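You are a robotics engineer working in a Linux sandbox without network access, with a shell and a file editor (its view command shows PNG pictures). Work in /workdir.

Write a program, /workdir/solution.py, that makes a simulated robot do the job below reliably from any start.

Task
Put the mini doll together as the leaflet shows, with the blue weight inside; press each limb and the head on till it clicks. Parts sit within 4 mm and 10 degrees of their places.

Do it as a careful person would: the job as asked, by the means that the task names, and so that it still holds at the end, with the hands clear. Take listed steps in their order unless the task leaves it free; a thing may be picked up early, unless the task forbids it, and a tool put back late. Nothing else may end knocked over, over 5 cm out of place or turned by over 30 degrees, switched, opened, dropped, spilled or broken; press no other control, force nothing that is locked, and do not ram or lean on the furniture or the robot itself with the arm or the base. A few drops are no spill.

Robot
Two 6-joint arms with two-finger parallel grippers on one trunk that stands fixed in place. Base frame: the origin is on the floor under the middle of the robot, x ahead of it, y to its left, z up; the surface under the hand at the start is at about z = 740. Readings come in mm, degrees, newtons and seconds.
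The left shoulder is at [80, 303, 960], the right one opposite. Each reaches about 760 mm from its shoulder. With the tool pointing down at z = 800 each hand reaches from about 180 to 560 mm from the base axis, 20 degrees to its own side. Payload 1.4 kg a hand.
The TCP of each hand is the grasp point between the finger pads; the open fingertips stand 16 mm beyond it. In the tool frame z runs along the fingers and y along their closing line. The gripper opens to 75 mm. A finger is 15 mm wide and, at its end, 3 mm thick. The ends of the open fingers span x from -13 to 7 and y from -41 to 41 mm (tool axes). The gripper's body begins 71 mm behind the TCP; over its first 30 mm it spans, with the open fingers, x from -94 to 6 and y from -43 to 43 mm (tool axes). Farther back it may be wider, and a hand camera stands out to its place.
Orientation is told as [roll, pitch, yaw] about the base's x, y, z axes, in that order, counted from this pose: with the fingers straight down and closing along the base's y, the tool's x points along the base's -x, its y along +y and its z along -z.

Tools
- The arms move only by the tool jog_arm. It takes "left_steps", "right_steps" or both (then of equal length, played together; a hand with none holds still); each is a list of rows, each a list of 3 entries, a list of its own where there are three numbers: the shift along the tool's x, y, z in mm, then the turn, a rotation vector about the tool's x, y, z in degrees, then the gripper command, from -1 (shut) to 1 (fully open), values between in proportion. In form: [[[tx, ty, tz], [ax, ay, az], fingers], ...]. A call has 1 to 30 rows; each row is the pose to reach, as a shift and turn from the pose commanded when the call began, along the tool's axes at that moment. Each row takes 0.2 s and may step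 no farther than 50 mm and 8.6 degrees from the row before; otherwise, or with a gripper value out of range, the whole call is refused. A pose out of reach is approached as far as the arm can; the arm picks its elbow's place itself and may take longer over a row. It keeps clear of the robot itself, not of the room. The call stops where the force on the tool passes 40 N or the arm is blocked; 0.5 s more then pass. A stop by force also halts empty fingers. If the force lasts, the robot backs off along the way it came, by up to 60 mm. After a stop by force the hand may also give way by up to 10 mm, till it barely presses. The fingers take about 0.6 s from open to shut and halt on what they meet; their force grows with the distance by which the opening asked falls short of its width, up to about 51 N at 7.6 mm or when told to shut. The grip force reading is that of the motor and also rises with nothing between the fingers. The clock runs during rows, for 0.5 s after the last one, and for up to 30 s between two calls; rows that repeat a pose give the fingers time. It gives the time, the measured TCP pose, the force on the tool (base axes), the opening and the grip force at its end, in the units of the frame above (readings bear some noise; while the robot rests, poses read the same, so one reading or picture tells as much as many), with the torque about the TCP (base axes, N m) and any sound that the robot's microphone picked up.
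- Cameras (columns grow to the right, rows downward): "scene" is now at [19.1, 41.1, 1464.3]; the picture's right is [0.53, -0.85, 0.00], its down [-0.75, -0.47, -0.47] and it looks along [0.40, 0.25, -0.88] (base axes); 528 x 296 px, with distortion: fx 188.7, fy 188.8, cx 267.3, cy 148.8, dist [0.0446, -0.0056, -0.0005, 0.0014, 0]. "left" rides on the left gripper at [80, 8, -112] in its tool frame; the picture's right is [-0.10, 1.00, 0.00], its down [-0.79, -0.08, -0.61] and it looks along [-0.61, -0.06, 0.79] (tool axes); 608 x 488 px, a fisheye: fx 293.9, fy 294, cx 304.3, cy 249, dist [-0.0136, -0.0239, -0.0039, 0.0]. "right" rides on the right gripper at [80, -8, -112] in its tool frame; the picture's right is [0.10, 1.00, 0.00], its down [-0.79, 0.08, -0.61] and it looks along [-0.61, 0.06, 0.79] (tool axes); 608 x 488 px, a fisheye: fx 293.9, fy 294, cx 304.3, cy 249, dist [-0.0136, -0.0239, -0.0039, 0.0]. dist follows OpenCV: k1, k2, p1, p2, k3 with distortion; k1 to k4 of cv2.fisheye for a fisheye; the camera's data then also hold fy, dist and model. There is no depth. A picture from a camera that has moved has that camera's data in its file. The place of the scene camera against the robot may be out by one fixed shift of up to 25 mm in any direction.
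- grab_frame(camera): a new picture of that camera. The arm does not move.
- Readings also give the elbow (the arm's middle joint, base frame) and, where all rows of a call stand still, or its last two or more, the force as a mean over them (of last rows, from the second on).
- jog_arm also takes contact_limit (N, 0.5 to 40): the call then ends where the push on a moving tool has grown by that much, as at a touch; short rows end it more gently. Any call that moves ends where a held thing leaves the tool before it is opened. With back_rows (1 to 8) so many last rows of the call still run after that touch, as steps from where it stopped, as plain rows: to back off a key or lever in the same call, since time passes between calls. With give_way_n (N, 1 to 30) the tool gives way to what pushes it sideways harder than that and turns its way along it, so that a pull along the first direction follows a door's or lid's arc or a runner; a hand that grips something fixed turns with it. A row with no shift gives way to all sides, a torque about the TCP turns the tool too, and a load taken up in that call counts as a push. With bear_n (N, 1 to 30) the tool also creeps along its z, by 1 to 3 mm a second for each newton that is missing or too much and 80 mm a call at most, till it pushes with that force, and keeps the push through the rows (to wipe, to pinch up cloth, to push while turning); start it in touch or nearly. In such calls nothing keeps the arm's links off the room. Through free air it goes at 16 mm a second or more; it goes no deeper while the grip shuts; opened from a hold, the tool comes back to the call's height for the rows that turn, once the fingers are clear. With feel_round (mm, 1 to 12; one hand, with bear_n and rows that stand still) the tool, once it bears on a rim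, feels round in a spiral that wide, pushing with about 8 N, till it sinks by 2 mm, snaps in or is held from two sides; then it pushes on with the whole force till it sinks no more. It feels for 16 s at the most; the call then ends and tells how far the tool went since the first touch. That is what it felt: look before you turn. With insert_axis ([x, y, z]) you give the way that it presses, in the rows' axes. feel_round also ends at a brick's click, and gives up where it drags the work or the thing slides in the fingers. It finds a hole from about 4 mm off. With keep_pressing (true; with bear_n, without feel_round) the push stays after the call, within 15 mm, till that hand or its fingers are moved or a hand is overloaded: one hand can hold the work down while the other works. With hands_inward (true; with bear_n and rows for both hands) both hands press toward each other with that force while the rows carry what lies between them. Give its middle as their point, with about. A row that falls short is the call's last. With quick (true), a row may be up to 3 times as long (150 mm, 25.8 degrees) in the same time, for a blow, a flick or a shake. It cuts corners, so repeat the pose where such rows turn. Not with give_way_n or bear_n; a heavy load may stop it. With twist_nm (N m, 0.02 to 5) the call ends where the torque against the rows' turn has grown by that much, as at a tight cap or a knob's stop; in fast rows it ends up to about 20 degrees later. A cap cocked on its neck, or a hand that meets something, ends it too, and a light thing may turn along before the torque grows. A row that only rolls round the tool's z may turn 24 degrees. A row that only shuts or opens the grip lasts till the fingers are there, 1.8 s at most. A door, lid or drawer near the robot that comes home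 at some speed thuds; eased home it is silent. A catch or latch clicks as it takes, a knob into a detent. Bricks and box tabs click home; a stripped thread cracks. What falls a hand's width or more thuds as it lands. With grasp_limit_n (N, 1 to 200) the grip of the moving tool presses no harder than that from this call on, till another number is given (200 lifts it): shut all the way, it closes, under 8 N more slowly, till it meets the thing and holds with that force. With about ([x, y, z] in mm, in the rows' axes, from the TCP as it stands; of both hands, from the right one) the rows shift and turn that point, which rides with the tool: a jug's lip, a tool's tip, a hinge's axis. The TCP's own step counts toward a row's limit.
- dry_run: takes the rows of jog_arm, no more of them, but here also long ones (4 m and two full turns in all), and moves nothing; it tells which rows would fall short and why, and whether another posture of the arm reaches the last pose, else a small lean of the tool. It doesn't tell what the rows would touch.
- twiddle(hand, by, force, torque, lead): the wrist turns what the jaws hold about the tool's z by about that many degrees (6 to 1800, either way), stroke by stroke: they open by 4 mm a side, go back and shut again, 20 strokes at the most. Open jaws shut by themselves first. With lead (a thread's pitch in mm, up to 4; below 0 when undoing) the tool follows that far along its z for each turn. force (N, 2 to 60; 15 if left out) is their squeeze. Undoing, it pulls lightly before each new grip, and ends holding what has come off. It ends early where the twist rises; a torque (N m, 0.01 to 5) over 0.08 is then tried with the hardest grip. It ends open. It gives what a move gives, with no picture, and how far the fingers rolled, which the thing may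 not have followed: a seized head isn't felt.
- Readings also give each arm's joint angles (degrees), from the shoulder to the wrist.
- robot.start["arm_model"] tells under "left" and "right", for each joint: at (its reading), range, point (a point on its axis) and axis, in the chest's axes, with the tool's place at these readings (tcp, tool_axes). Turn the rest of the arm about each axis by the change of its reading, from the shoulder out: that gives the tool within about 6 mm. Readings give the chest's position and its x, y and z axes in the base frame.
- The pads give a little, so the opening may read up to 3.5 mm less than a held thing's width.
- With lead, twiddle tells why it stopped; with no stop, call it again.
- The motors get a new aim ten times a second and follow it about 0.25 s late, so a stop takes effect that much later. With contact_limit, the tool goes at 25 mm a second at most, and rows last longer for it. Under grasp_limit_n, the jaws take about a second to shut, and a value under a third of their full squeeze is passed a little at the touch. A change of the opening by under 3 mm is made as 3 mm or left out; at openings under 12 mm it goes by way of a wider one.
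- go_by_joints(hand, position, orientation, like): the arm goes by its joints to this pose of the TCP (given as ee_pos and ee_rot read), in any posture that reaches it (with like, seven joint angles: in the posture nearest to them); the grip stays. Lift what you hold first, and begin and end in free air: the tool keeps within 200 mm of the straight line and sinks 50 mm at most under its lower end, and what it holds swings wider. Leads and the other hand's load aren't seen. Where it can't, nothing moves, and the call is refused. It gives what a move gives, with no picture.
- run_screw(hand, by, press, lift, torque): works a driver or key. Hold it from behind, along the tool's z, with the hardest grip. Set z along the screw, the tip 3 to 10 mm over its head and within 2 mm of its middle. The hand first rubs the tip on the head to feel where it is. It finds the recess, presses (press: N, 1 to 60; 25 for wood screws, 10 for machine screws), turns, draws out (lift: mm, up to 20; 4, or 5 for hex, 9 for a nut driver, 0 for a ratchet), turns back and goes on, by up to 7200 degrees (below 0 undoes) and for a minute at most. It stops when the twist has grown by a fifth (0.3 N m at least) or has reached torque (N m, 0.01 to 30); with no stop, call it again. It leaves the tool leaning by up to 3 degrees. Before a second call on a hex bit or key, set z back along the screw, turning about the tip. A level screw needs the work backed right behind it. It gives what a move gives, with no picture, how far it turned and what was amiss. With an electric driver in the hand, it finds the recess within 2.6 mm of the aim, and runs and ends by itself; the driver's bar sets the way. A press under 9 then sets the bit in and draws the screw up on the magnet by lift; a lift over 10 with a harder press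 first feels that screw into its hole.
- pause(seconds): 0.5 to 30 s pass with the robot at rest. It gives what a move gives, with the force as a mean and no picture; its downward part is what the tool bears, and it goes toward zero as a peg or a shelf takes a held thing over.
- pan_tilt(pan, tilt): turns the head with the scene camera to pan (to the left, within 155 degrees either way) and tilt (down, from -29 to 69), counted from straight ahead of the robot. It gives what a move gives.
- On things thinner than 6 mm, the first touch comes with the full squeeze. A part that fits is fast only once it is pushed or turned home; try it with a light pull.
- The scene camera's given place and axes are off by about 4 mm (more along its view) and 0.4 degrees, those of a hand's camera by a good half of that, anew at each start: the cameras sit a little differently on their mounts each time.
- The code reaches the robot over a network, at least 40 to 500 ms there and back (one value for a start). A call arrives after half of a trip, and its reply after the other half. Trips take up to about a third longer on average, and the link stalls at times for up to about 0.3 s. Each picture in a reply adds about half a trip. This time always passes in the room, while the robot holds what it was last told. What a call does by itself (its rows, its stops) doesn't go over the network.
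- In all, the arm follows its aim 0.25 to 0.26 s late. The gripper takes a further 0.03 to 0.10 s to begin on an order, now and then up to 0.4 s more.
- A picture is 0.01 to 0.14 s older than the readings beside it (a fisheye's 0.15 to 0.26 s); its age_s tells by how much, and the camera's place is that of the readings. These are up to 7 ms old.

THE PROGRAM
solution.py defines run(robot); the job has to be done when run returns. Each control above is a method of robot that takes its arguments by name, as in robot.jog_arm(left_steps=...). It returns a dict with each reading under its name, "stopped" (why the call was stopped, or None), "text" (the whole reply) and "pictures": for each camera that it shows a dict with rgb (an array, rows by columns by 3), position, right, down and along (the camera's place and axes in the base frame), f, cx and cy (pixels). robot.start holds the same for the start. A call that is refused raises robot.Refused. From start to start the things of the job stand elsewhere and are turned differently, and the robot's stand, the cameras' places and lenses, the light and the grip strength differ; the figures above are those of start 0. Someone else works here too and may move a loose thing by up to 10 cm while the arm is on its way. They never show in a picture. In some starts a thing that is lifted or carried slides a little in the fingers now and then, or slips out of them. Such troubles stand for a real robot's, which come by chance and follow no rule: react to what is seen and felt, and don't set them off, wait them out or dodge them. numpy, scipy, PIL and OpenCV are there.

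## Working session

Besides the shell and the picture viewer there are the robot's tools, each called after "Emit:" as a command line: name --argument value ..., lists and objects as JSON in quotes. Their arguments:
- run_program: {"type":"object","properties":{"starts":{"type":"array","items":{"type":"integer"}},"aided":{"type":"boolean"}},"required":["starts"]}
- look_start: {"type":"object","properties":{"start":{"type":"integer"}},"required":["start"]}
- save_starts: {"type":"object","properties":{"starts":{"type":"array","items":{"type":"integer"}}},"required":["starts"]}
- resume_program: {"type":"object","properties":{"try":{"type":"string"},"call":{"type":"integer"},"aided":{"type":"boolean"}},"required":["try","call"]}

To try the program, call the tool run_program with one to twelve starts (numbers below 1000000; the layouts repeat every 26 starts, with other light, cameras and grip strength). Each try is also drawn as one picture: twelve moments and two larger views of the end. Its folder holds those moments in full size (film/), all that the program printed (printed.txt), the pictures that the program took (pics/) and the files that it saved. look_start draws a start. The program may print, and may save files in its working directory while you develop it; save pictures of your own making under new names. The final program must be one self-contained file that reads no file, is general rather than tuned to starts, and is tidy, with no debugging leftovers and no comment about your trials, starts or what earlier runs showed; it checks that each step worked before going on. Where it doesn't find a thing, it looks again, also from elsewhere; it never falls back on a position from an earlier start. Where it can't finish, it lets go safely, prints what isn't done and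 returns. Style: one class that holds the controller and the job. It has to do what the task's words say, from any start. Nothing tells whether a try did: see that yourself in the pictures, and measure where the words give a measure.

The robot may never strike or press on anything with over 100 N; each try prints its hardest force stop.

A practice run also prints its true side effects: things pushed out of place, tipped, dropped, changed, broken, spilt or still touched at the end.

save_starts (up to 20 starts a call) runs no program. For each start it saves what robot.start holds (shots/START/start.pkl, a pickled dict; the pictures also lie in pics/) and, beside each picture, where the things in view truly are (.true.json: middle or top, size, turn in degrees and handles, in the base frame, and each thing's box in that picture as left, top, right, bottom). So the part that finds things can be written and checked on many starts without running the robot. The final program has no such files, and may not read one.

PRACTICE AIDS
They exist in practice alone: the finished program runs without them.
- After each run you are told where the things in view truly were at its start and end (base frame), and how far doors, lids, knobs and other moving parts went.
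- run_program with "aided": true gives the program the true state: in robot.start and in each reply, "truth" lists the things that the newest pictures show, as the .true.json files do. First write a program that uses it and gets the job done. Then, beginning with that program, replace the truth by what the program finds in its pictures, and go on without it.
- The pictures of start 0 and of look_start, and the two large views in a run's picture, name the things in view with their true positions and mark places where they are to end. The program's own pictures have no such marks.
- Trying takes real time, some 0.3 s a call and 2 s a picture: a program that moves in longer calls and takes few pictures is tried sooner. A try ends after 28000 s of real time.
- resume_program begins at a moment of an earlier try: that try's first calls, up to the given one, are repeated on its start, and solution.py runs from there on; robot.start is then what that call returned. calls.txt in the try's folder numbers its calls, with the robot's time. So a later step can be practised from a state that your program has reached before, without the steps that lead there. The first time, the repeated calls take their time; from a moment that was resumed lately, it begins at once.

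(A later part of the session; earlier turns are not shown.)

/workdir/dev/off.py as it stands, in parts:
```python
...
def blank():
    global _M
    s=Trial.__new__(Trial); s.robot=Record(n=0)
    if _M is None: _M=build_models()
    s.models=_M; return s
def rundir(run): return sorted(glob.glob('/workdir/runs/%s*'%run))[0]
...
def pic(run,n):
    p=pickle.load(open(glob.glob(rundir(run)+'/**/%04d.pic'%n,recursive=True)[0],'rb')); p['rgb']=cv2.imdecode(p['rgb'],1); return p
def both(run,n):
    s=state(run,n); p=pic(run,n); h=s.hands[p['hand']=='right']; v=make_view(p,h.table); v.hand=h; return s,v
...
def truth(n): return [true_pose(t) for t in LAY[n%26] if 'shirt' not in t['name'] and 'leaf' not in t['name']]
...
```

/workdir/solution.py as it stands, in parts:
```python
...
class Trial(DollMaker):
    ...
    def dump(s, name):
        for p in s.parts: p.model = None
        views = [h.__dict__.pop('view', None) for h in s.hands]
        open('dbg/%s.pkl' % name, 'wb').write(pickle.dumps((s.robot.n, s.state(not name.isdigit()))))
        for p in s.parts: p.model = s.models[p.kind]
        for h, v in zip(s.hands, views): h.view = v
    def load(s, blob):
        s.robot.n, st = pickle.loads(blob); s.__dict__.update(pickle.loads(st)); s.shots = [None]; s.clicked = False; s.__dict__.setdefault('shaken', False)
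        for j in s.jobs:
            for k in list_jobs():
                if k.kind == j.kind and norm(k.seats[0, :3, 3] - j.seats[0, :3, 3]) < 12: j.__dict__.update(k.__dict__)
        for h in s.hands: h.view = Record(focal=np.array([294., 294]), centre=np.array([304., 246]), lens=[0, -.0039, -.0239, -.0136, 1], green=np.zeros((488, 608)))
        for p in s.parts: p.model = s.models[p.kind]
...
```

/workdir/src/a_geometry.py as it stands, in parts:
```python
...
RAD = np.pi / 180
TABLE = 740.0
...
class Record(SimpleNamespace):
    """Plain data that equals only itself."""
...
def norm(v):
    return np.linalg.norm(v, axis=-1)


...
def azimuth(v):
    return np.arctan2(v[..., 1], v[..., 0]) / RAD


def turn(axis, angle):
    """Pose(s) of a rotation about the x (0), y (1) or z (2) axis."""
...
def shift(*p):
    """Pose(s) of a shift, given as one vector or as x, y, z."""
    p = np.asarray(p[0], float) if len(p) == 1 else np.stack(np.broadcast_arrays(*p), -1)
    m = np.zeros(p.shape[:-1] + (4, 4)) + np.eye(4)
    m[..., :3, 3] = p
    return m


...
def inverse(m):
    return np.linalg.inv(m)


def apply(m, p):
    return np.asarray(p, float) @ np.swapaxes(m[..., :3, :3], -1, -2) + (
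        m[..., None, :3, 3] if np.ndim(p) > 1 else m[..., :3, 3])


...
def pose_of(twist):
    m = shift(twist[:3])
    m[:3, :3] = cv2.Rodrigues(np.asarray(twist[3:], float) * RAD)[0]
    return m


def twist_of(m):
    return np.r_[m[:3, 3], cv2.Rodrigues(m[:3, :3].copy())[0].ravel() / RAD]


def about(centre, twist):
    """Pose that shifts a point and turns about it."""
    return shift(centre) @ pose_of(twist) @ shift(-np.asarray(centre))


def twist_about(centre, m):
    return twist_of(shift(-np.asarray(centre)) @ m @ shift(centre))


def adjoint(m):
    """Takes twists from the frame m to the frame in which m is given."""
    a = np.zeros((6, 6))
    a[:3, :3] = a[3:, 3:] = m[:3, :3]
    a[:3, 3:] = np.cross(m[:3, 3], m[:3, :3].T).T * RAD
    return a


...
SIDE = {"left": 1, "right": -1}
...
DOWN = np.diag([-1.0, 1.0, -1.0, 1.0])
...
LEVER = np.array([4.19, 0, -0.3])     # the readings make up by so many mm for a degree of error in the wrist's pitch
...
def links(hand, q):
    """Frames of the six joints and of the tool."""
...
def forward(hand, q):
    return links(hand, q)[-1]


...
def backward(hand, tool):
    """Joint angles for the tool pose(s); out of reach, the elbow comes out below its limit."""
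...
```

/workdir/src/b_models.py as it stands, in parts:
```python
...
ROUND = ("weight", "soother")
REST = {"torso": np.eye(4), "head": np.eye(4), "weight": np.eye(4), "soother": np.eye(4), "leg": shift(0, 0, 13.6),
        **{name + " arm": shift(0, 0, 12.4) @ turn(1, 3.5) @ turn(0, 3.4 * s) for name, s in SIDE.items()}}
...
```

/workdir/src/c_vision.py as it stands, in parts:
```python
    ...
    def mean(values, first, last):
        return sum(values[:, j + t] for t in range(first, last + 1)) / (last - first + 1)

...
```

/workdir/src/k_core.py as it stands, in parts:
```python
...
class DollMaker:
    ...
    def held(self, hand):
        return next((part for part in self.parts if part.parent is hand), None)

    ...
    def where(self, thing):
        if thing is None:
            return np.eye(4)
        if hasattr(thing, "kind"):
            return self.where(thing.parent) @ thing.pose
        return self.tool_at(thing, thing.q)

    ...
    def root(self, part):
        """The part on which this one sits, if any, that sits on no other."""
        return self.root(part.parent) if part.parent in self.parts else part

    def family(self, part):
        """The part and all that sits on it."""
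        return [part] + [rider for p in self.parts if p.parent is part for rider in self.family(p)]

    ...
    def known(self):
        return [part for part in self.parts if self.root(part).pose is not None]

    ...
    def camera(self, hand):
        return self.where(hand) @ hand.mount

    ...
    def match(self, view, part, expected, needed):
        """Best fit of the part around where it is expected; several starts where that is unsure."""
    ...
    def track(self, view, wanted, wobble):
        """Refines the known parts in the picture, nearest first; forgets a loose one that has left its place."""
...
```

```bash
cd /workdir/dev; cat > t60.py <<'EOF'
from off import *
run=sys.argv[1]; last=[None,None]
for f in sorted(glob.glob(rundir(run)+'/dbg/0*.pic')):
    n=int(f[-8:-4]); st=pickle.loads(pickle.loads(open(f[:-4]+'.pkl','rb').read())[1])
    for h in st['hands']:
        if last[h.index] is not None and norm(h.q-last[h.index][1].q)>40:
            m,g=last[h.index]; print(m,h.name[0],g.q.round(),'off',g.offsets.round(1),'slack',twist_of(g.slack).round(1),'mount',g.mount[:3,3].round(1))
        last[h.index]=(n,h)
EOF
python3 t60.py 040_start24 | cut -c1-200 | head -70
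```

```text
8 l [-54.  -1.  94.  78.  90.   0.] off [0. 0. 0. 0. 0. 0.] slack [0. 0. 0. 0. 0. 0.] mount [  79.1    7.5 -112.8]
10 l [-0. -3. 94. 73. 90. -2.] off [-0.3  0.2  0.1  7.6  0.3  2.6] slack [-0.1  0.  -0.   0.   0.1 -0. ] mount [  79.     7.6 -112.8]
14 l [38. 20. 70. 54. 96. 14.] off [-1.3 -0.2  0.2  8.9  1.1  0. ] slack [-0.7  2.2  1.3  0.  -0.1 -0.2] mount [  78.3   12.6 -111.5]
19 r [-55.  -1.  94.  78.  90.   0.] off [0. 0. 0. 0. 0. 0.] slack [0. 0. 0. 0. 0. 0.] mount [  79.3   -8.  -112.1]
21 r [-0.  5. 87. 80. 90.  0.] off [0. 0. 0. 0. 0. 0.] slack [0. 0. 0. 0. 0. 0.] mount [  79.3   -8.  -112.1]
25 r [34. 22. 68. 58. 97. 12.] off [ 0.3  0.4 -1.2  5.9 -1.1  0.9] slack [-1.1  0.1  0.8  0.4 -0.1 -0.1] mount [  76.2   -6.8 -110.9]
27 l [-22.  -7.  98.  72.  88.  -3.] off [-0.5  0.   0.8  7.7  0.5 -1. ] slack [ 0.4  1.4  0.2 -0.2 -0.  -0. ] mount [  80.5   11.5 -113.8]
41 l [ 20.  34. 101.  23.  81. -28.] off [-0.8 -0.1  1.   7.6  0.6 -1.1] slack [ 2.1  2.  -0.4 -0.2 -0.  -0. ] mount [  82.4   10.8 -113.7]
54 l [ 23.  40.  70.  63. 105. 100.] off [-1.2 -0.2  1.   7.8  0.8 -1.3] slack [-0.6  0.2  1.3  0.3 -0.1  0.1] mount [  80.2    8.4 -112.1]
67 l [ -1.  16. 122.  34. 105.  89.] off [-1.1 -0.2  0.7  8.   0.7 -1.2] slack [ 1.  -2.6 -0.3  0.4  0.3 -0.1] mount [  81.2    7.9 -111.7]
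72 r [-23.  -6.  97.  75.  91.  -4.] off [ 0.5  1.1 -1.5  6.1 -1.2  1. ] slack [-0.9  0.2  0.8  0.1 -0.4 -0. ] mount [  76.4   -7.1 -109.9]
85 l [ 22.  37.  62.  68.  74. -73.] off [-1.2 -0.1  0.7  8.   0.6 -1.3] slack [ 1.2 -0.8  0.3 -0.  -0.1 -0. ] mount [  81.5    7.3 -111.8]
85 r [ 63.  15. 110.  15. 138.  47.] off [ 0.4  1.2 -1.5  6.2 -1.3  0.9] slack [ 2.9 -2.   3.7  0.1 -0.3 -0.4] mount [  77.2   -7.1 -108.9]
104 l [-22.  -6.  97.  73.  89.  -3.] off [-1.1 -0.1  0.8  8.   0.6 -1.3] slack [ 0.7 -0.7  0.1  0.   0.  -0.1] mount [  81.4    7.2 -112.1]
127 l [  1.  16. 125. -14.  50. -32.] off [-1.1 -0.   0.8  7.9  0.6 -1.3] slack [ 0.9  1.2 -0.4 -0.3  0.1 -0. ] mount [  81.4    7.3 -112.4]
145 r [ 55.  37.  97.  -3. 115.  26.] off [ 0.2  0.8 -0.9  6.3 -1.5  0.7] slack [ 1.1 -2.4  1.2 -0.1 -0.3 -0.4] mount [  76.3   -7.5 -108.9]
148 l [  5.  44.  96.  26.  28. -82.] off [-1.1 -0.   0.8  7.9  0.6 -1.4] slack [ 1.7  0.5 -2.3 -0.4  0.3 -0.1] mount [  81.4    7.1 -112.9]
165 r [-22.  -5.  96.  74.  92.  -2.] off [ 0.2  0.7 -0.7  6.2 -1.6  0.7] slack [ 0.8 -0.8  0.8  0.  -0.  -0.1] mount [  76.4   -7.5 -108.8]
192 r [ 40.  36.  99. -16.  84.  -6.] off [ 0.2  0.7 -0.7  6.2 -1.6  0.7] slack [ 2.  -3.1  0.2  0.5  0.1 -0.3] mount [  76.7   -7.4 -108.9]
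214 l [ 19.   2. 146. -24.  86.  -2.] off [-1.  -0.2  1.   7.9  0.6 -1.3] slack [-0.8  1.3  0.6  0.   0.   0.2] mount [  81.5    7.1 -112.4]
233 l [-22.  -7.  97.  73.  89.  -2.] off [-0.9 -0.2  1.1  7.8  0.6 -1.3] slack [0.1 0.  0.5 0.1 0.1 0.1] mount [  81.5    7.1 -112.5]
248 l [ 33. -22. 140.  -2. 100.   8.] off [-0.9 -0.2  1.1  7.8  0.6 -1.3] slack [ 0.8 -1.  -0.5 -0.   0.2 -0. ] mount [  81.5    7.1 -112.6]
267 r [ 40.  44.  68.  24.  68. -26.] off [ 0.   0.7 -0.5  5.8 -1.3  0.5] slack [ 1.6 -3.7 -0.4  0.2  0.2 -0.3] mount [  77.5   -7.6 -109.4]
286 l [-12.  54.  83.  12.  47. -59.] off [-0.9 -0.3  1.2  7.8  0.6 -1.2] slack [-0.8 -2.5 -1.2 -0.1  0.1 -0.2] mount [  81.4    7.1 -112.6]
290 r [-22.  -6.  96.  75.  91.  -2.] off [ 0.   0.7 -0.5  5.8 -1.2  0.5] slack [ 0.9 -1.5  0.2  0.1  0.1 -0.1] mount [  77.4   -7.6 -109.3]
321 r [ 60.  23.  93.   5. 115.  17.] off [ 0.   0.7 -0.4  5.7 -1.2  0.5] slack [ 2.9 -0.3  0.6 -0.3 -0.2 -0.1] mount [  77.8   -7.7 -109.3]
338 l [  5.  25.  95.  39.  49. -61.] off [-0.9 -0.3  1.2  7.8  0.6 -1.3] slack [ 0.4  0.8 -0.6 -0.3  0.1  0.1] mount [  81.4    7.  -113. ]
341 l [-22.  -6.  96.  73.  88.  -2.] off [-0.9 -0.3  1.2  7.8  0.6 -1.3] slack [ 0.6  0.2  0.1 -0.1  0.1 -0.1] mount [  81.5    7.  -112.9]
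341 r [ 38.  59.  70.   2.  50. -35.] off [ 0.1  0.7 -0.4  5.7 -1.1  0.5] slack [ 1.9 -2.2 -1.   0.2  0.3 -0.4] mount [  77.9   -7.7 -109.2]
354 l [10. 58. 62. 36. 91.  8.] off [-0.8 -0.3  1.2  7.9  0.6 -1.3] slack [ 4.3  0.5 -1.  -0.2  0.1  0. ] mount [  82.     7.  -112.8]
358 r [-22.  -6.  97.  74.  90.  -2.] off [ 0.   0.7 -0.4  5.7 -1.1  0.6] slack [ 0.6 -0.8 -0.   0.1  0.1 -0.2] mount [  78.    -7.6 -109.1]
381 l [ 21.  31.  68.  58.  82. -22.] off [-0.8 -0.1  1.1  7.7  0.7 -1.4] slack [-3.1  2.9  1.8 -0.  -0.5  0.3] mount [  81.6    7.1 -113.2]
381 r [ 43.  12. 119. -13.  85.  -4.] off [ 0.   0.7 -0.5  5.7 -1.1  0.6] slack [ 0.1 -4.7  2.4  0.8 -0.1 -0.6] mount [  77.9   -7.6 -108.8]
384 l [  34.   70.   39.   56.  120. -102.] off [-0.8 -0.1  1.1  7.8  0.7 -1.4] slack [-1.2  1.2  0.9 -0.  -0.1  0.1] mount [  81.6    7.1 -113.1]
388 l [ 18.  62.  42.  43.  69. -37.] off [-0.8  0.1  1.   7.8  0.6 -1.4] slack [-1.5 -2.   0.7  0.  -0.1  0.1] mount [  80.9    6.9 -113.2]
392 l [  34.   70.   37.   58.  121. -102.] off [-0.9 -0.   1.   7.8  0.6 -1.4] slack [-1.2 -0.9 -0.7  0.  -0.1  0. ] mount [  80.9    6.9 -113.2]
402 l [ 17.  61.  67.  12.  63. -35.] off [-0.9 -0.1  1.   7.9  0.6 -1.4] slack [-4.2  2.1 -0.8  0.2 -0.1 -0.1] mount [  80.6    7.  -113. ]
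416 l [ 29.  65.  41.  42. 122.  52.] off [-0.9 -0.1  1.   7.9  0.6 -1.4] slack [-1.3  0.7 -0.2  0.1 -0.  -0. ] mount [  80.6    7.  -113. ]
420 l [-2. 58. 49. 62. 66. 98.] off [-0.9 -0.1  1.   7.9  0.6 -1.4] slack [-0.5  0.3 -0.1  0.  -0.  -0. ] mount [  80.6    7.  -113. ]
423 l [  -0.   53.   64.   71.   44. -112.] off [-0.8 -0.1  1.   7.9  0.6 -1.4] slack [ 0.1  0.1  0.1  0.   0.  -0. ] mount [  80.8    7.  -112.9]
428 l [-1. 67. 42. 68. 63. 55.] off [-0.8 -0.1  1.   7.9  0.5 -1.5] slack [-0.   0.6 -0.2 -0.  -0.   0. ] mount [  80.7    7.1 -113. ]
433 l [ -1.  44.  78.  51.  42. -90.] off [-0.8 -0.1  1.   7.9  0.6 -1.5] slack [-0.1  0.4  0.2  0.  -0.   0. ] mount [  80.7    7.2 -113. ]
438 l [-1. 66. 43. 69. 63. 55.] off [-0.8 -0.1  1.   7.9  0.5 -1.5] slack [-0.3  0.3 -0.2 -0.  -0.  -0. ] mount [  80.7    7.2 -113. ]
444 l [  -0.   56.   57.   74.   44. -112.] off [-0.8 -0.   0.9  7.9  0.6 -1.6] slack [ 0.3  0.8  0.4 -0.  -0.   0. ] mount [  80.8    7.4 -112.8]
449 l [  4.  20. 116.   0.  31. -51.] off [-0.8 -0.   0.9  7.9  0.5 -1.7] slack [-1.6  2.1 -0.7 -0.1  0.   0.1] mount [  80.8    7.5 -112.8]
453 l [-6. 40. 74. 63. 74. 73.] off [-0.8 -0.   0.9  7.9  0.5 -1.7] slack [-0.4  0.5 -0.2 -0.   0.   0. ] mount [  80.8    7.5 -112.8]
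456 l [ 63.  27.  95.  54. 105. -75.] off [-0.8 -0.   0.9  7.9  0.5 -1.7] slack [-0.1  0.1 -0.  -0.   0.   0. ] mount [  80.8    7.5 -112.8]
458 l [ 46.  46.  62.  61. 105. -93.] off [-0.8 -0.   0.9  7.9  0.5 -1.7] slack [-0.1  0.1 -0.  -0.   0.   0. ] mount [  80.8    7.5 -112.8]
461 l [-23.  34.  85.  63.  77.  56.] off [-0.8 -0.   0.9  7.9  0.6 -1.7] slack [ 0.   0.  -0.1  0.   0.   0. ] mount [  80.8    7.5 -112.8]
464 l [ 30.  41.  72.  58. 105. -89.] off [-0.8 -0.   0.9  7.9  0.6 -1.7] slack [ 0.  0. -0.  0.  0.  0.] mount [  80.8    7.5 -112.8]
466 l [ 73.  34.  84.  52. 105. -96.] off [-0.8 -0.   0.9  7.9  0.6 -1.7] slack [ 0.  0. -0.  0.  0.  0.] mount [  80.8    7.5 -112.8]
468 l [ 50.  49.  55.  67. 105. -90.] off [-0.8 -0.   0.9  7.9  0.6 -1.7] slack [ 0.  0. -0.  0.  0.  0.] mount [  80.8    7.5 -112.8]
470 l [  9.  32.  76.  65.  58. -90.] off [-0.8 -0.   0.9  7.9  0.6 -1.7] slack [ 0.  0. -0.  0.  0.  0.] mount [  80.8    7.5 -112.8]
472 l [ 21.  10. 106.  38.  62. -54.] off [-0.8 -0.   0.9  7.9  0.6 -1.7] slack [ 0.  0. -0.  0.  0.  0.] mount [  80.8    7.5 -112.8]
474 l [24. 29. 81. 29. 91.  4.] off [-0.8 -0.   0.9  7.9  0.6 -1.7] slack [ 0.  0. -0.  0.  0.  0.] mount [  80.8    7.5 -112.8]
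476 l [ 10. -13. 129.  23.  94.  10.] off [-0.8 -0.   0.9  7.9  0.6 -1.7] slack [ 0.  0. -0.  0.  0.  0.] mount [  80.8    7.5 -112.8]
478 l [ 7. 21. 92. 26. 93.  6.] off [-0.8 -0.   0.9  7.9  0.6 -1.7] slack [ 0.  0. -0.  0.  0.  0.] mount [  80.8    7.5 -112.8]
480 l [ 58.  43.  56.  64. 120.  77.] off [-0.8 -0.   0.9  7.9  0.6 -1.7] slack [ 0.  0. -0.  0.  0.  0.] mount [  80.8    7.5 -112.8]
484 l [17. 42. 73.  9. 87. -1.] off [-0.8 -0.   0.9  7.9  0.6 -1.7] slack [ 0.  0. -0.  0.  0.  0.] mount [  80.8    7.5 -112.8]
486 l [ -5.  13. 102.  53. 121.  84.] off [-0.8 -0.   0.9  7.9  0.6 -1.7] slack [ 0.  0. -0.  0.  0.  0.] mount [  80.8    7.5 -112.8]
488 l [ 5. 48. 56. 27. 93.  5.] off [-0.8 -0.   0.9  7.9  0.6 -1.7] slack [ 0.  0. -0.  0.  0.  0.] mount [  80.8    7.5 -112.8]
490 l [-16.  25.  87.  28.  81. -12.] off [-0.8 -0.   0.9  7.9  0.6 -1.7] slack [ 0.  0. -0.  0.  0.  0.] mount [  80.8    7.5 -112.8]
490 r [-22.  -5.  96.  76.  90.  -2.] off [-0.1  0.7 -0.6  5.8 -1.1  0.6] slack [ 0.1 -2.   0.1  0.5  0.  -0.1] mount [  77.7   -7.6 -108.9]
493 l [-22.  -7.  97.  73.  89.  -2.] off [-0.8 -0.   0.9  7.9  0.6 -1.7] slack [ 0.  0. -0.  0.  0.  0.] mount [  80.8    7.5 -112.8]
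493 r [17. 47. 63. 17. 81. -9.] off [-0.1  0.7 -0.6  5.8 -1.1  0.6] slack [ 0.  -0.9  0.   0.2  0.  -0.1] mount [  77.7   -7.6 -108.9]
496 l [-10.  51.  56.  33.  89.   1.] off [-0.8 -0.   0.9  7.9  0.6 -1.7] slack [ 0.  0. -0.  0.  0.  0.] mount [  80.8    7.5 -112.8]
500 l [47. 51. 56. 16. 86. -1.] off [-0.8 -0.   0.9  7.9  0.6 -1.7] slack [ 0.  0. -0.  0.  0.  0.] mount [  80.8    7.5 -112.8]
500 r [-22.  -5.  96.  75.  91.  -2.] off [-0.1  0.7 -0.6  5.8 -1.1  0.6] slack [ 0.  -0.4  0.   0.1  0.  -0. ] mount [  77.7   -7.6 -108.9]
503 r [ 6. 52. 53. 37. 89. -4.] off [-0.1  0.7 -0.6  5.8 -1.1  0.6] slack [ 0.  -0.2  0.   0.1  0.  -0. ] mount [  77.7   -7.6 -108.9]
```

```bash
cd /workdir/dev; cat > meas.py <<'EOF'
"""collects fits of resting parts from logged pictures -> tmp/meas_RUN.pkl"""
from off import *
import re
def job(run):
    LEVER[:]=(4.19,0,-.3) if int(run[:3])>38 else 0; out=[]; log=open(rundir(run)+'/printed.txt').read().split('\n')
    epoch=[0]*8; busy=False; ev=[]
    for l in log:
        m=re.match(r'#(\d+) (\w+)(.*)',l)
        if m: ev.append((int(m.group(1)),m.group(2),m.group(3)))
    lastq=[None,None]; lastn=0; prev=None
    for f in sorted(glob.glob(rundir(run)+'/dbg/*.pic')):
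        n=int(f[-8:-4]); s,v=both(run,n); h=v.hand
        for k,e,t in ev:
            if lastn<=k<n:
                if e in('read','HOLD','pulse','STOPPED') and not (e=='read' and not busy and k>=n-2) or e=='done':
                    for p in s.family(s.torso): epoch[p.index]+=1
                if e=='FORGET':
                    for p in s.parts:
                        if p.kind==t.strip(): epoch[p.index]+=1
        lastn=n
        for p in s.parts:
            if s.root(p).parent is not None: epoch[p.index]+=1
        if lastq[h.index] is not None and norm(h.q-lastq[h.index])<8: continue
        lastq[h.index]=h.q
        k=slice(h.slot.start+6,h.slot.start+12); s.covariance[k,k]+=np.diag([4.]*3+[.8]*3)**2
        s.forget=lambda p:None
        for p in s.parts: p.fit=None
        s.track(v,[],25); F=[]
        for p in s.known():
            if p.fit and p.fit.good and p.fit.match>.75 and s.root(p).parent is None and not (p.parent and p is s.weight):
                F.append(dict(i=p.index,kind=p.kind,epoch=epoch[p.index],pose=p.fit.pose,info=p.fit.information,grad=p.fit.gradient,world=s.where(p),rest=p.parent is None))
        if F: out.append(dict(n=n,hand=h.name,q=h.q,camera=s.camera(h),mount=h.mount,offsets=h.offsets,load=s.held(h) and s.held(h).kind,fits=F))
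    p0=pic(run,8)
    pickle.dump(out,open('/workdir/tmp/meas_%s.pkl'%run,'wb')); print(run,len(out),sum(len(o['fits']) for o in out),flush=True)
from multiprocessing import Pool
Pool(2).map(job,sys.argv[1:],1)
EOF
export OMP_NUM_THREADS=1 OPENBLAS_NUM_THREADS=1; time python3 meas.py 040_start24 036_start24 040_start{0,1,4,8,16} 036_start{0,1,4,8,16}
```

```text
040_start24 82 331
040_start0 71 260
036_start24 123 569
040_start4 106 380
040_start1 101 433
040_start8 105 400
040_start16 111 417
036_start0 124 475
036_start1 114 482
036_start4 121 442
036_start8 93 346
036_start16 35 169
real	2m31.333s
user	4m48.537s
sys	0m3.710s
```

```bash
cd /workdir/dev; cat > ba2.py <<'EOF'
from off import *
import scipy.sparse as sp, scipy.sparse.linalg as spl
blank(); import off; MOD=off._M
NOM={n:None for n in SIDE}
def nominal_mount(run,name):
    st=pickle.loads(pickle.loads(open(rundir(run)+'/dbg/0008.pkl','rb').read())[1]); return st['hands'][name=='right'].mount
def solve(start,model,prior,SL=np.array([1.3]*3+[.35]*3),verbose=False):
    runs=['036_start%d'%start,'040_start%d'%start]; pics=[]; marks={}; T=truth(start); K=len(prior)
    for run in runs:
        for o in pickle.load(open('/workdir/tmp/meas_%s.pkl'%run,'rb')):
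            o['h']=int(o['hand']=='right'); o['run']=run; pics.append(o)
            for f in o['fits']:
                f['key']=(run,f['i'],f['epoch']); m=marks.setdefault(f['key'],dict(k=len(marks),pose=f['world'],kind=f['kind'],rest=f['rest'],truth=None,first=o['n']))
    for key,m in marks.items():
        if key[2]==0 and m['first']<30:
            c=[P for k,P in T if k==m['kind'] and norm(P[:3,3]-m['pose'][:3,3])<70]
            if c:
                m['truth']=min(c,key=lambda P:norm(P[:3,3]-m['pose'][:3,3]))
    mounts=[nominal_mount(runs[1],n) for n in SIDE]
    th=np.zeros((2,K+6)); th[:,:6]=[[o for o in pics if o['h']==h][-1]['offsets'] for h in (0,1)]; sl=np.zeros((len(pics),6)); N=2*(K+6)+6*len(pics)+6*len(marks); P0=2*(K+6); M0=P0+6*len(pics)
    def cam(o,t,s): return model(o['hand'],o['q'],t[:K],o)@pose_of(s)@mounts[o['h']]@pose_of(t[K:])
    for it in range(5):
        H=np.zeros((N,N)); g=np.zeros(N); cost=0; cs=0
        def add(idx,J,W,r):
            H[np.ix_(idx,idx)]+=J.T@W@J; g[idx]+=J.T@W@r; return r@W@r
        for h in (0,1): cost+=add(np.arange(K+6)+h*(K+6),np.eye(K+6),np.diag(1/np.r_[prior,[1.6]*3,[.25]*3]**2),th[h])
        for i,o in enumerate(pics):
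            t=th[o['h']]; C=cam(o,t,sl[i]); Ci=inverse(C)
            J=np.array([twist_of(Ci@cam(o,t+e[:K+6]*.01,sl[i]+e[K+6:]*.01))/.01 for e in np.eye(K+12)]).T
            idx=np.r_[np.arange(K+6)+o['h']*(K+6),P0+6*i+np.arange(6)]
            cs+=add(idx[-6:],np.eye(6),np.diag(1/SL**2),sl[i])
            for f in o['fits']:
                m=marks[f['key']]; mid=apply(f['pose'],MOD[f['kind']].middle); E=Ci@m['pose']
                if f['kind'] in ROUND: E=E@turn(2,azimuth((inverse(E)@f['pose'])[:3,0]))
                doubt=np.diag([.15]*3+[.4]*3)**2; doubt[:3,:3]+=.005**2*np.outer(mid,mid); W=np.linalg.inv(np.eye(6)+f['info']@doubt)@f['info']; W=(W+W.T)/2
                r=twist_about(mid,E@inverse(f['pose'])); A=adjoint(shift(-mid)); c=r@W@r; w=1/(1+c/25) if it>1 else 1/(1+c/2500)
                add(np.r_[idx,M0+6*m['k']+np.arange(6)],np.hstack([-A@J,A@adjoint(Ci@m['pose'])]),W*w,r); cost+=25*np.log(1+c/25)
        for m in marks.values():
            idx=M0+6*m['k']+np.arange(6); H[idx,idx]+=1e-3; R=REST[m['kind']]
            if m['truth'] is not None:
                Q=m['truth']; Q=Q@turn(2,azimuth((inverse(Q)@m['pose'])[:3,0])) if m['kind'] in ROUND else Q
                cost+=add(idx,np.eye(6),np.diag(1/np.array([1,1,.5,3,3,2.] if m['kind'][-3:] in('arm','leg') else [.6,.6,.4,.3,.3,2])**2),twist_of(inverse(Q)@m['pose']))
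            elif m['rest']:
                foot=m['pose']@inverse(R)
                if foot[2,2]>.98: cost+=add(idx,(adjoint(shift(-foot[:3,3]))@adjoint(m['pose']))[2:5],np.diag(1/np.array([.8,3,3] if m['kind'][-3:] in('arm','leg') else [.8,1,1])**2),np.array([foot[2,3]-TABLE,-foot[1,2]/RAD,foot[0,2]/RAD]))
        d=-np.linalg.solve(H,g); th+=d[:P0].reshape(2,-1); sl+=d[P0:M0].reshape(-1,6)
        for m in marks.values(): m['pose']=m['pose']@pose_of(d[M0+6*m['k']:][:6])
    return Record(cost=cost,cs=cs,n=len(pics),th=th,sl=sl,pics=pics,cams=[cam(o,th[o['h']],sl[i]) for i,o in enumerate(pics)])
def m_lever(name,q,t,o): return shift(np.array([4.19,0,-.3])*t[3])@forward(name,q+t[:6])
P_lever=np.array([.9,.5,.5,4,2.8,2.8])
def m_base(name,q,t,o): return about((60,300*SIDE[name],900),np.r_[t[6:11],0])@forward(name,q+t[:6])
P_base=np.r_[1.5,1.5,1.5,4,2.8,2.8,30,30,30,.01,.01]
def m_full(name,q,t,o):
    F=links(name,q+t[:6]); T=about((60,300*SIDE[name],900),np.r_[t[6:11],0])@F[0]
    for k in range(6): T=T@pose_of(t[11+6*k:17+6*k])@inverse(F[k])@F[k+1]
    return T
P_full=np.r_[1.5,1.5,1.5,4,2.8,2.8,30,30,30,1,1,[5,5,5,1,1,1]*6]
def job(a):
    name,start=a; r=solve(start,globals()['m_'+name],globals()['P_'+name])
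    print(name,start,'n',r.n,'cost %.0f slack %.0f'%(r.cost,r.cs),'rms',np.sqrt((r.sl**2).mean(0)).round(2),'\n ',r.th[0].round(1),'\n ',r.th[1].round(1),flush=True); return r
def many(names,starts=(24,0,1,4,8,16)):
    from multiprocessing import Pool
    return Pool(2).map(job,[(n,s) for s in starts for n in names],1)
if __name__=='__main__': many(sys.argv[1].split(','),[int(a) for a in sys.argv[2:]] or (24,0,1,4,8,16))
EOF
export OMP_NUM_THREADS=1 OPENBLAS_NUM_THREADS=1; time python3 ba2.py lever,base; python3 ba2.py full 24 1
```

```text
lever 24 n 205 cost 783 slack 1002 rms [1.41 1.86 1.16 0.2  0.21 0.13] 
  [ 0.1  0.2  0.3  8.3  0.5 -1.3 -1.7 -3.7 -0.9 -0.2  0.1  0.2] 
  [-0.8  0.7  0.1  4.9 -0.8  0.4  0.4  1.2  0.6 -0.2  0.  -0. ]
base 24 n 205 cost 762 slack 990 rms [1.4  1.85 1.17 0.2  0.21 0.14] 
  [ 0.  -0.   0.1  8.6  0.5 -1.3 33.4 -0.4 -6.1  0.  -0.  -1.5 -3.1 -1.1 -0.2  0.1  0.2] 
  [-0.6  0.4  0.7  4.5 -0.7  0.5 23.2 -0.  -0.8 -0.  -0.   0.9  0.3 -0.  -0.1 -0.  -0.1]
lever 0 n 195 cost 4373 slack 1067 rms [1.07 1.11 0.88 0.34 0.22 0.29] 
  [-0.9  0.5 -0.2 -0.5 -1.8  0.8  0.9 -0.4 -1.2 -0.4  0.1  0. ] 
  [ 0.9  0.5 -0.6  1.9  3.2  2.4  0.8  1.7  1.   0.   0.1  0.1]
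base 0 n 195 cost 4430 slack 867 rms [0.9  0.82 0.75 0.23 0.21 0.19] 
  [-0.6  0.4  0.1 -0.7 -1.8  0.9 -0.6  2.4  0.1  0.  -0.   0.8  0.2 -1.6 -0.4  0.2  0.1] 
  [ 0.7  0.7 -0.3  1.5  3.1  2.4  6.2  1.7  1.9 -0.  -0.   0.9  1.7  0.6  0.   0.1  0.1]
lever 1 n 215 cost 338 slack 291 rms [0.8  0.77 0.58 0.14 0.13 0.13] 
  [ 0.4  0.4 -0.3 -1.7  1.1 -0.9  0.8  0.9 -0.7 -0.4  0.2  0.1] 
  [-0.3  0.4  0.   1.3 -0.6 -0.7  1.9  0.  -2.8  0.2 -0.  -0.1]
base 1 n 215 cost 333 slack 271 rms [0.79 0.73 0.54 0.14 0.12 0.13] 
  [ 0.1  0.6 -0.2 -1.9  1.1 -1.  -7.8 -2.3  2.4  0.  -0.   0.9  0.3 -0.5 -0.4  0.2  0.1] 
  [-0.3  0.3  0.5  1.  -0.6 -0.8  6.9  0.1  0.  -0.  -0.   1.6  0.2 -3.   0.2  0.  -0.1]
lever 4 n 227 cost 555 slack 571 rms [1.05 0.88 0.82 0.24 0.18 0.18] 
  [ 0.5  0.5 -0.3 -2.7  1.7  0.4  1.1  0.1 -1.  -0.1  0.2  0.1] 
  [-0.1  0.2 -0.2 -2.7  0.1  1.3 -0.9  0.4 -2.9 -0.  -0.1  0. ]
lever 8 n 198 cost 299 slack 286 rms [0.8  0.75 0.64 0.14 0.14 0.15] 
  [-0.   0.1 -0.  -0.9 -0.3 -2.5 -2.4 -1.3 -2.   0.1 -0.   0.2] 
  [ 1.   0.4 -0.2  1.1  3.1  1.2  4.1 -1.1  2.9 -0.   0.4  0.1]
base 4 n 227 cost 561 slack 505 rms [0.98 0.85 0.74 0.23 0.17 0.17] 
  [  0.4   0.6  -0.   -2.9   1.7   0.4 -10.5  -1.4   2.6   0.   -0.    1.1   0.   -1.   -0.1   0.2   0.1] 
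  [ 0.   0.7  0.2 -3.4  0.1  1.3 -9.8 -1.4  7.3 -0.  -0.  -0.6 -1.4 -2.2  0.  -0.1 -0. ]
lever 16 n 146 cost 215 slack 231 rms [0.88 0.8  0.62 0.14 0.16 0.13] 
  [-1.   0.2  0.3  1.7 -2.   0.8 -0.7 -1.3 -1.3  0.1 -0.1 -0.1] 
  [ 0.9  0.3 -0.   3.6  2.4 -0.5 -1.2 -1.1 -6.7 -0.3 -0.2 -0. ]
base 8 n 198 cost 296 slack 238 rms [0.72 0.69 0.57 0.13 0.12 0.13] 
  [-0.1  0.3  0.2 -1.2 -0.3 -2.6 -3.3 -1.   3.6  0.  -0.  -2.4 -2.3 -1.8  0.  -0.   0.2] 
  [ 0.9  0.1  0.9  0.4  3.1  1.2  6.8  1.9  1.2 -0.  -0.   4.  -0.5  2.4 -0.   0.5  0.1]
base 16 n 146 cost 206 slack 178 rms [0.74 0.7  0.55 0.13 0.14 0.13] 
  [-0.7  0.1  0.5  1.5 -2.1  1.   9.3  2.8 -0.   0.  -0.  -0.9 -1.2 -1.4  0.1 -0.1 -0. ] 
  [ 0.7  0.3  0.9  2.8  2.4 -0.5 16.4  3.1  2.8 -0.  -0.  -1.  -1.7 -7.2 -0.3 -0.1  0. ]
full 24 n 205 cost 638 slack 602 rms [0.97 1.51 0.89 0.16 0.18 0.12] 
  [  0.2   0.3  -0.1   7.5   0.5  -1.2  39.9  -0.9 -10.5   0.2  -0.4  -2.5   0.   -0.3   0.2   0.2  -0.1   0.9   0.   -6.8  -0.2   0.2  -0.3  -5.1   0.1   1.6  -0.1  -0.    0.1  -0.2   0.1
   4.9   0.1   0.5   0.4  -0.3  -0.5   1.6   0.1   0.   -0.1  -2.3  -0.4   1.6   0.   -0.2  -0.1  -0.   -0.3   0.6  -0.   -0.    0. ] 
  [-0.8  0.6  0.2  4.4 -1.1  0.8 21.9  1.7 -5.  -0.5 -1.4  1.3  0.3 -0.2  0.3  0.3 -0.3  0.9  0.3 -1.7 -0.2  0.3 -0.1 -2.3  0.3  0.5 -0.1  0.1  0.2 -0.2  0.3  2.7  0.2  0.3  0.2 -0.2  0.4
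 -0.1  0.1 -0.2 -0.1 -0.3 -0.6 -0.1 -0.1  0.  -0.1 -0.1 -0.   0.1  0.  -0.   0. ]
full 1 n 215 cost 265 slack 164 rms [0.48 0.6  0.42 0.12 0.1  0.11] 
  [ 0.1  0.3 -0.2 -1.5  0.7 -0.6 -5.2 -3.6 -3.8  0.3 -0.6 -1.5 -0.1 -0.1 -0.1  0.1 -0.   1.1 -0.1  0.3  0.1  0.1  0.1 -1.8 -0.1 -0.5  0.  -0.1  0.  -0.2 -0.1  1.   0.1 -0.1 -0.2 -0.2  0.
  1.5  0.1 -0.  -0.1  0.   0.6  1.5  0.2 -0.4 -0.1  0.2  0.   0.  -0.   0.   0. ] 
  [-0.   0.3  0.1  0.9 -0.5 -0.5  7.5  0.4 -3.7 -0.3 -0.7 -0.3 -0.  -0.1  0.1  0.1 -0.   0.5 -0.   0.2  0.1  0.1  0.  -2.6 -0.  -0.6 -0.   0.  -0.2 -0.2 -0.   0.9  0.1  0.1 -0.  -0.2  0.5
  1.   0.1 -0.1  0.1 -0.9  0.6  1.   0.1  0.3  0.1  0.1 -0.  -0.   0.   0.  -0. ]
real	0m29.558s
user	0m55.283s
sys	0m1.227s
```

```bash
cd /workdir/dev; cat > t61.py <<'EOF'
import ba2
from ba2 import *
for n in (24,16,0):
    f='/workdir/shots/%d/start.pkl'%n
    if os.path.exists(f):
        st=pickle.load(open(f,'rb'))
        for h in SIDE:
            r,p,y=st[h+'_ee_rot']; print(n,h,backward(h,shift(st[h+'_ee_pos'])@turn(2,y)@turn(1,p)@turn(0,r)@DOWN).round(1),st[h+'_joint angles'],st['chest position'])
def m_pre(name,q,t,o): return forward(name,backward(name,shift(t[6:9])@forward(name,q))+t[:6])
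P_pre=np.r_[1.5,1.5,1.5,4,2.8,2.8,30,30,30]
def m_post(name,q,t,o): return shift(t[6:9])@forward(name,q+t[:6])
P_post=P_pre
Q0=np.array([10,30,90,30,90,0.])
def m_scale(name,q,t,o): return shift(t[6:9])@forward(name,q+t[:6]+t[9:15]*np.sin((q-Q0)*RAD)+t[15:21]*(np.cos((q-Q0)*RAD)-1))
P_scale=np.r_[P_pre,[2]*12]
for k,v in list(globals().items()):
    if k[:2] in('m_','P_'): setattr(ba2,k,v)
many(['pre','post','scale'],(24,1,4))
EOF
export OMP_NUM_THREADS=1 OPENBLAS_NUM_THREADS=1; python3 t61.py
```

```text
24 left [ -9.3  -0.8  97.2  83.3  89.7 -10. ] [-9.4, -0.8, 0.0, 97.2, 83.4, 89.6, -10.1] [0.1, -0.1, 959.9]
24 right [-13.8   6.9  95.5  78.3  90.7 -13.7] [-13.8, 6.9, 0.0, 95.5, 78.3, 90.7, -13.8] [0.1, -0.1, 959.9]
16 left [15.4 12.5 87.2 79.9 90.4 15.2] [15.4, 12.4, 0.0, 87.4, 79.9, 90.4, 15.3] [0.0, 0.1, 960.0]
16 right [-21.6   6.3  95.8  78.   90.8 -21.5] [-21.5, 6.4, 0.0, 95.7, 78.1, 90.8, -21.4] [0.0, 0.1, 960.0]
0 left [-8.7 10.7 89.5 79.5 90.3 -8.8] [-8.7, 10.7, 0.0, 89.5, 79.5, 90.3, -8.8] [-0.1, -0.1, 960.1]
0 right [49.5 28.8 65.2 85.6 89.4 49.2] [49.5, 28.8, 0.0, 65.1, 85.7, 89.4, 49.2] [-0.1, -0.1, 960.1]
post 24 n 205 cost 762 slack 992 rms [1.4  1.85 1.17 0.2  0.21 0.14] 
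  [ 0.  -0.   0.1  8.6  0.5 -1.3 33.4 -0.4 -6.  -1.5 -3.1 -1.1 -0.2  0.1  0.2] 
  [-0.6  0.4  0.7  4.5 -0.7  0.5 23.2 -0.  -0.7  0.9  0.3 -0.  -0.1 -0.  -0.1]
pre 24 n 205 cost 799 slack 769 rms [1.42 1.34 1.06 0.18 0.21 0.15] 
  [-0.2 -0.1  0.3  8.5  0.6 -1.4 34.7 -2.1 -4.6 -1.5 -3.1 -1.1 -0.2  0.   0.1] 
  [-0.5  0.3  0.8  4.6 -0.5  0.5 24.9 -1.  -0.6  1.1  0.5  0.1 -0.2  0.  -0. ]
scale 24 n 205 cost 729 slack 717 rms [1.11 1.57 1.   0.18 0.19 0.15] 
  [ 0.1  0.  -0.2  8.8  0.5 -1.3 32.5 -0.4 -7.1 -0.7 -0.8 -1.2 -0.7 -0.4 -0.  -0.9  0.1 -2.1  1.3 -0.3 -0.2 -1.3 -2.1 -1.3 -0.3  0.1  0.2] 
  [-0.7 -0.2  0.9  4.5 -0.7  0.4 22.2  1.7 -4.  -0.1 -0.  -0.5 -0.7  0.2 -0.3  0.1  0.3  0.4  0.6  0.7  0.2  0.4 -0.6 -0.5  0.1 -0.  -0. ]
pre 1 n 215 cost 333 slack 272 rms [0.77 0.74 0.55 0.14 0.12 0.13] 
  [ 0.1  0.6 -0.2 -1.9  1.1 -1.  -7.8 -2.2  2.5  0.9  0.3 -0.5 -0.4  0.2  0.1] 
  [-0.3  0.2  0.5  1.  -0.6 -0.8  6.9  0.2 -0.1  1.6  0.2 -3.   0.2  0.  -0.1]
post 1 n 215 cost 333 slack 273 rms [0.79 0.73 0.55 0.14 0.12 0.13] 
  [ 0.1  0.6 -0.2 -1.9  1.1 -1.  -7.8 -2.3  2.4  0.9  0.3 -0.5 -0.4  0.2  0.1] 
  [-0.3  0.3  0.5  1.  -0.6 -0.8  6.9  0.1  0.   1.6  0.2 -3.   0.2  0.  -0.1]
scale 1 n 215 cost 308 slack 202 rms [0.6  0.66 0.49 0.13 0.1  0.12] 
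  [ 0.1 -0.3  0.4 -1.6  1.2 -1.  -5.9 -3.3 -1.4  0.1  0.1 -0.5 -0.4 -0.3 -0.   0.8  0.2 -0.3  0.5  0.5 -0.   0.8  1.2 -0.7 -0.4  0.2  0.1] 
  [-0.2 -0.2  0.8  1.1 -0.5 -0.8  7.2  0.8 -1.7  0.   0.2 -0.3 -0.4 -0.3  0.   0.3  1.4 -0.7  0.3  0.6 -0.   1.4 -0.2 -2.3  0.1  0.  -0.1]
pre 4 n 227 cost 565 slack 519 rms [1.   0.86 0.74 0.23 0.17 0.18] 
  [  0.4   0.5   0.1  -3.    1.7   0.4 -10.1  -1.5   2.8   1.1   0.   -1.1  -0.1   0.2   0.1] 
  [ 0.   0.7  0.2 -3.4  0.1  1.3 -9.5 -1.4  7.4 -0.6 -1.5 -2.2  0.  -0.1 -0. ]
post 4 n 227 cost 562 slack 510 rms [0.99 0.85 0.75 0.23 0.17 0.17] 
  [  0.4   0.6  -0.   -2.9   1.7   0.4 -10.4  -1.3   2.6   1.1   0.1  -1.1  -0.1   0.2   0.1] 
  [ 0.   0.7  0.2 -3.4  0.1  1.3 -9.8 -1.4  7.4 -0.6 -1.4 -2.2  0.  -0.1 -0. ]
scale 4 n 227 cost 517 slack 369 rms [0.76 0.73 0.68 0.18 0.15 0.17] 
  [  0.5   0.2  -0.1  -2.8   1.7   0.3 -11.6  -1.3  -0.7  -0.5   0.2  -0.4  -0.4  -0.1  -0.    0.3   0.9  -0.5  -0.1   0.2  -0.3   1.1   0.9  -1.   -0.1   0.2   0.1] 
  [ 0.1  0.2  0.4 -3.1  0.1  1.4 -8.4 -0.3  4.6 -0.3  0.  -0.4 -0.3 -0.2  0.  -0.3  0.1 -0.2  0.4 -0.3  0.2 -0.4 -0.9 -2.4 -0.1 -0.1 -0. ]
```

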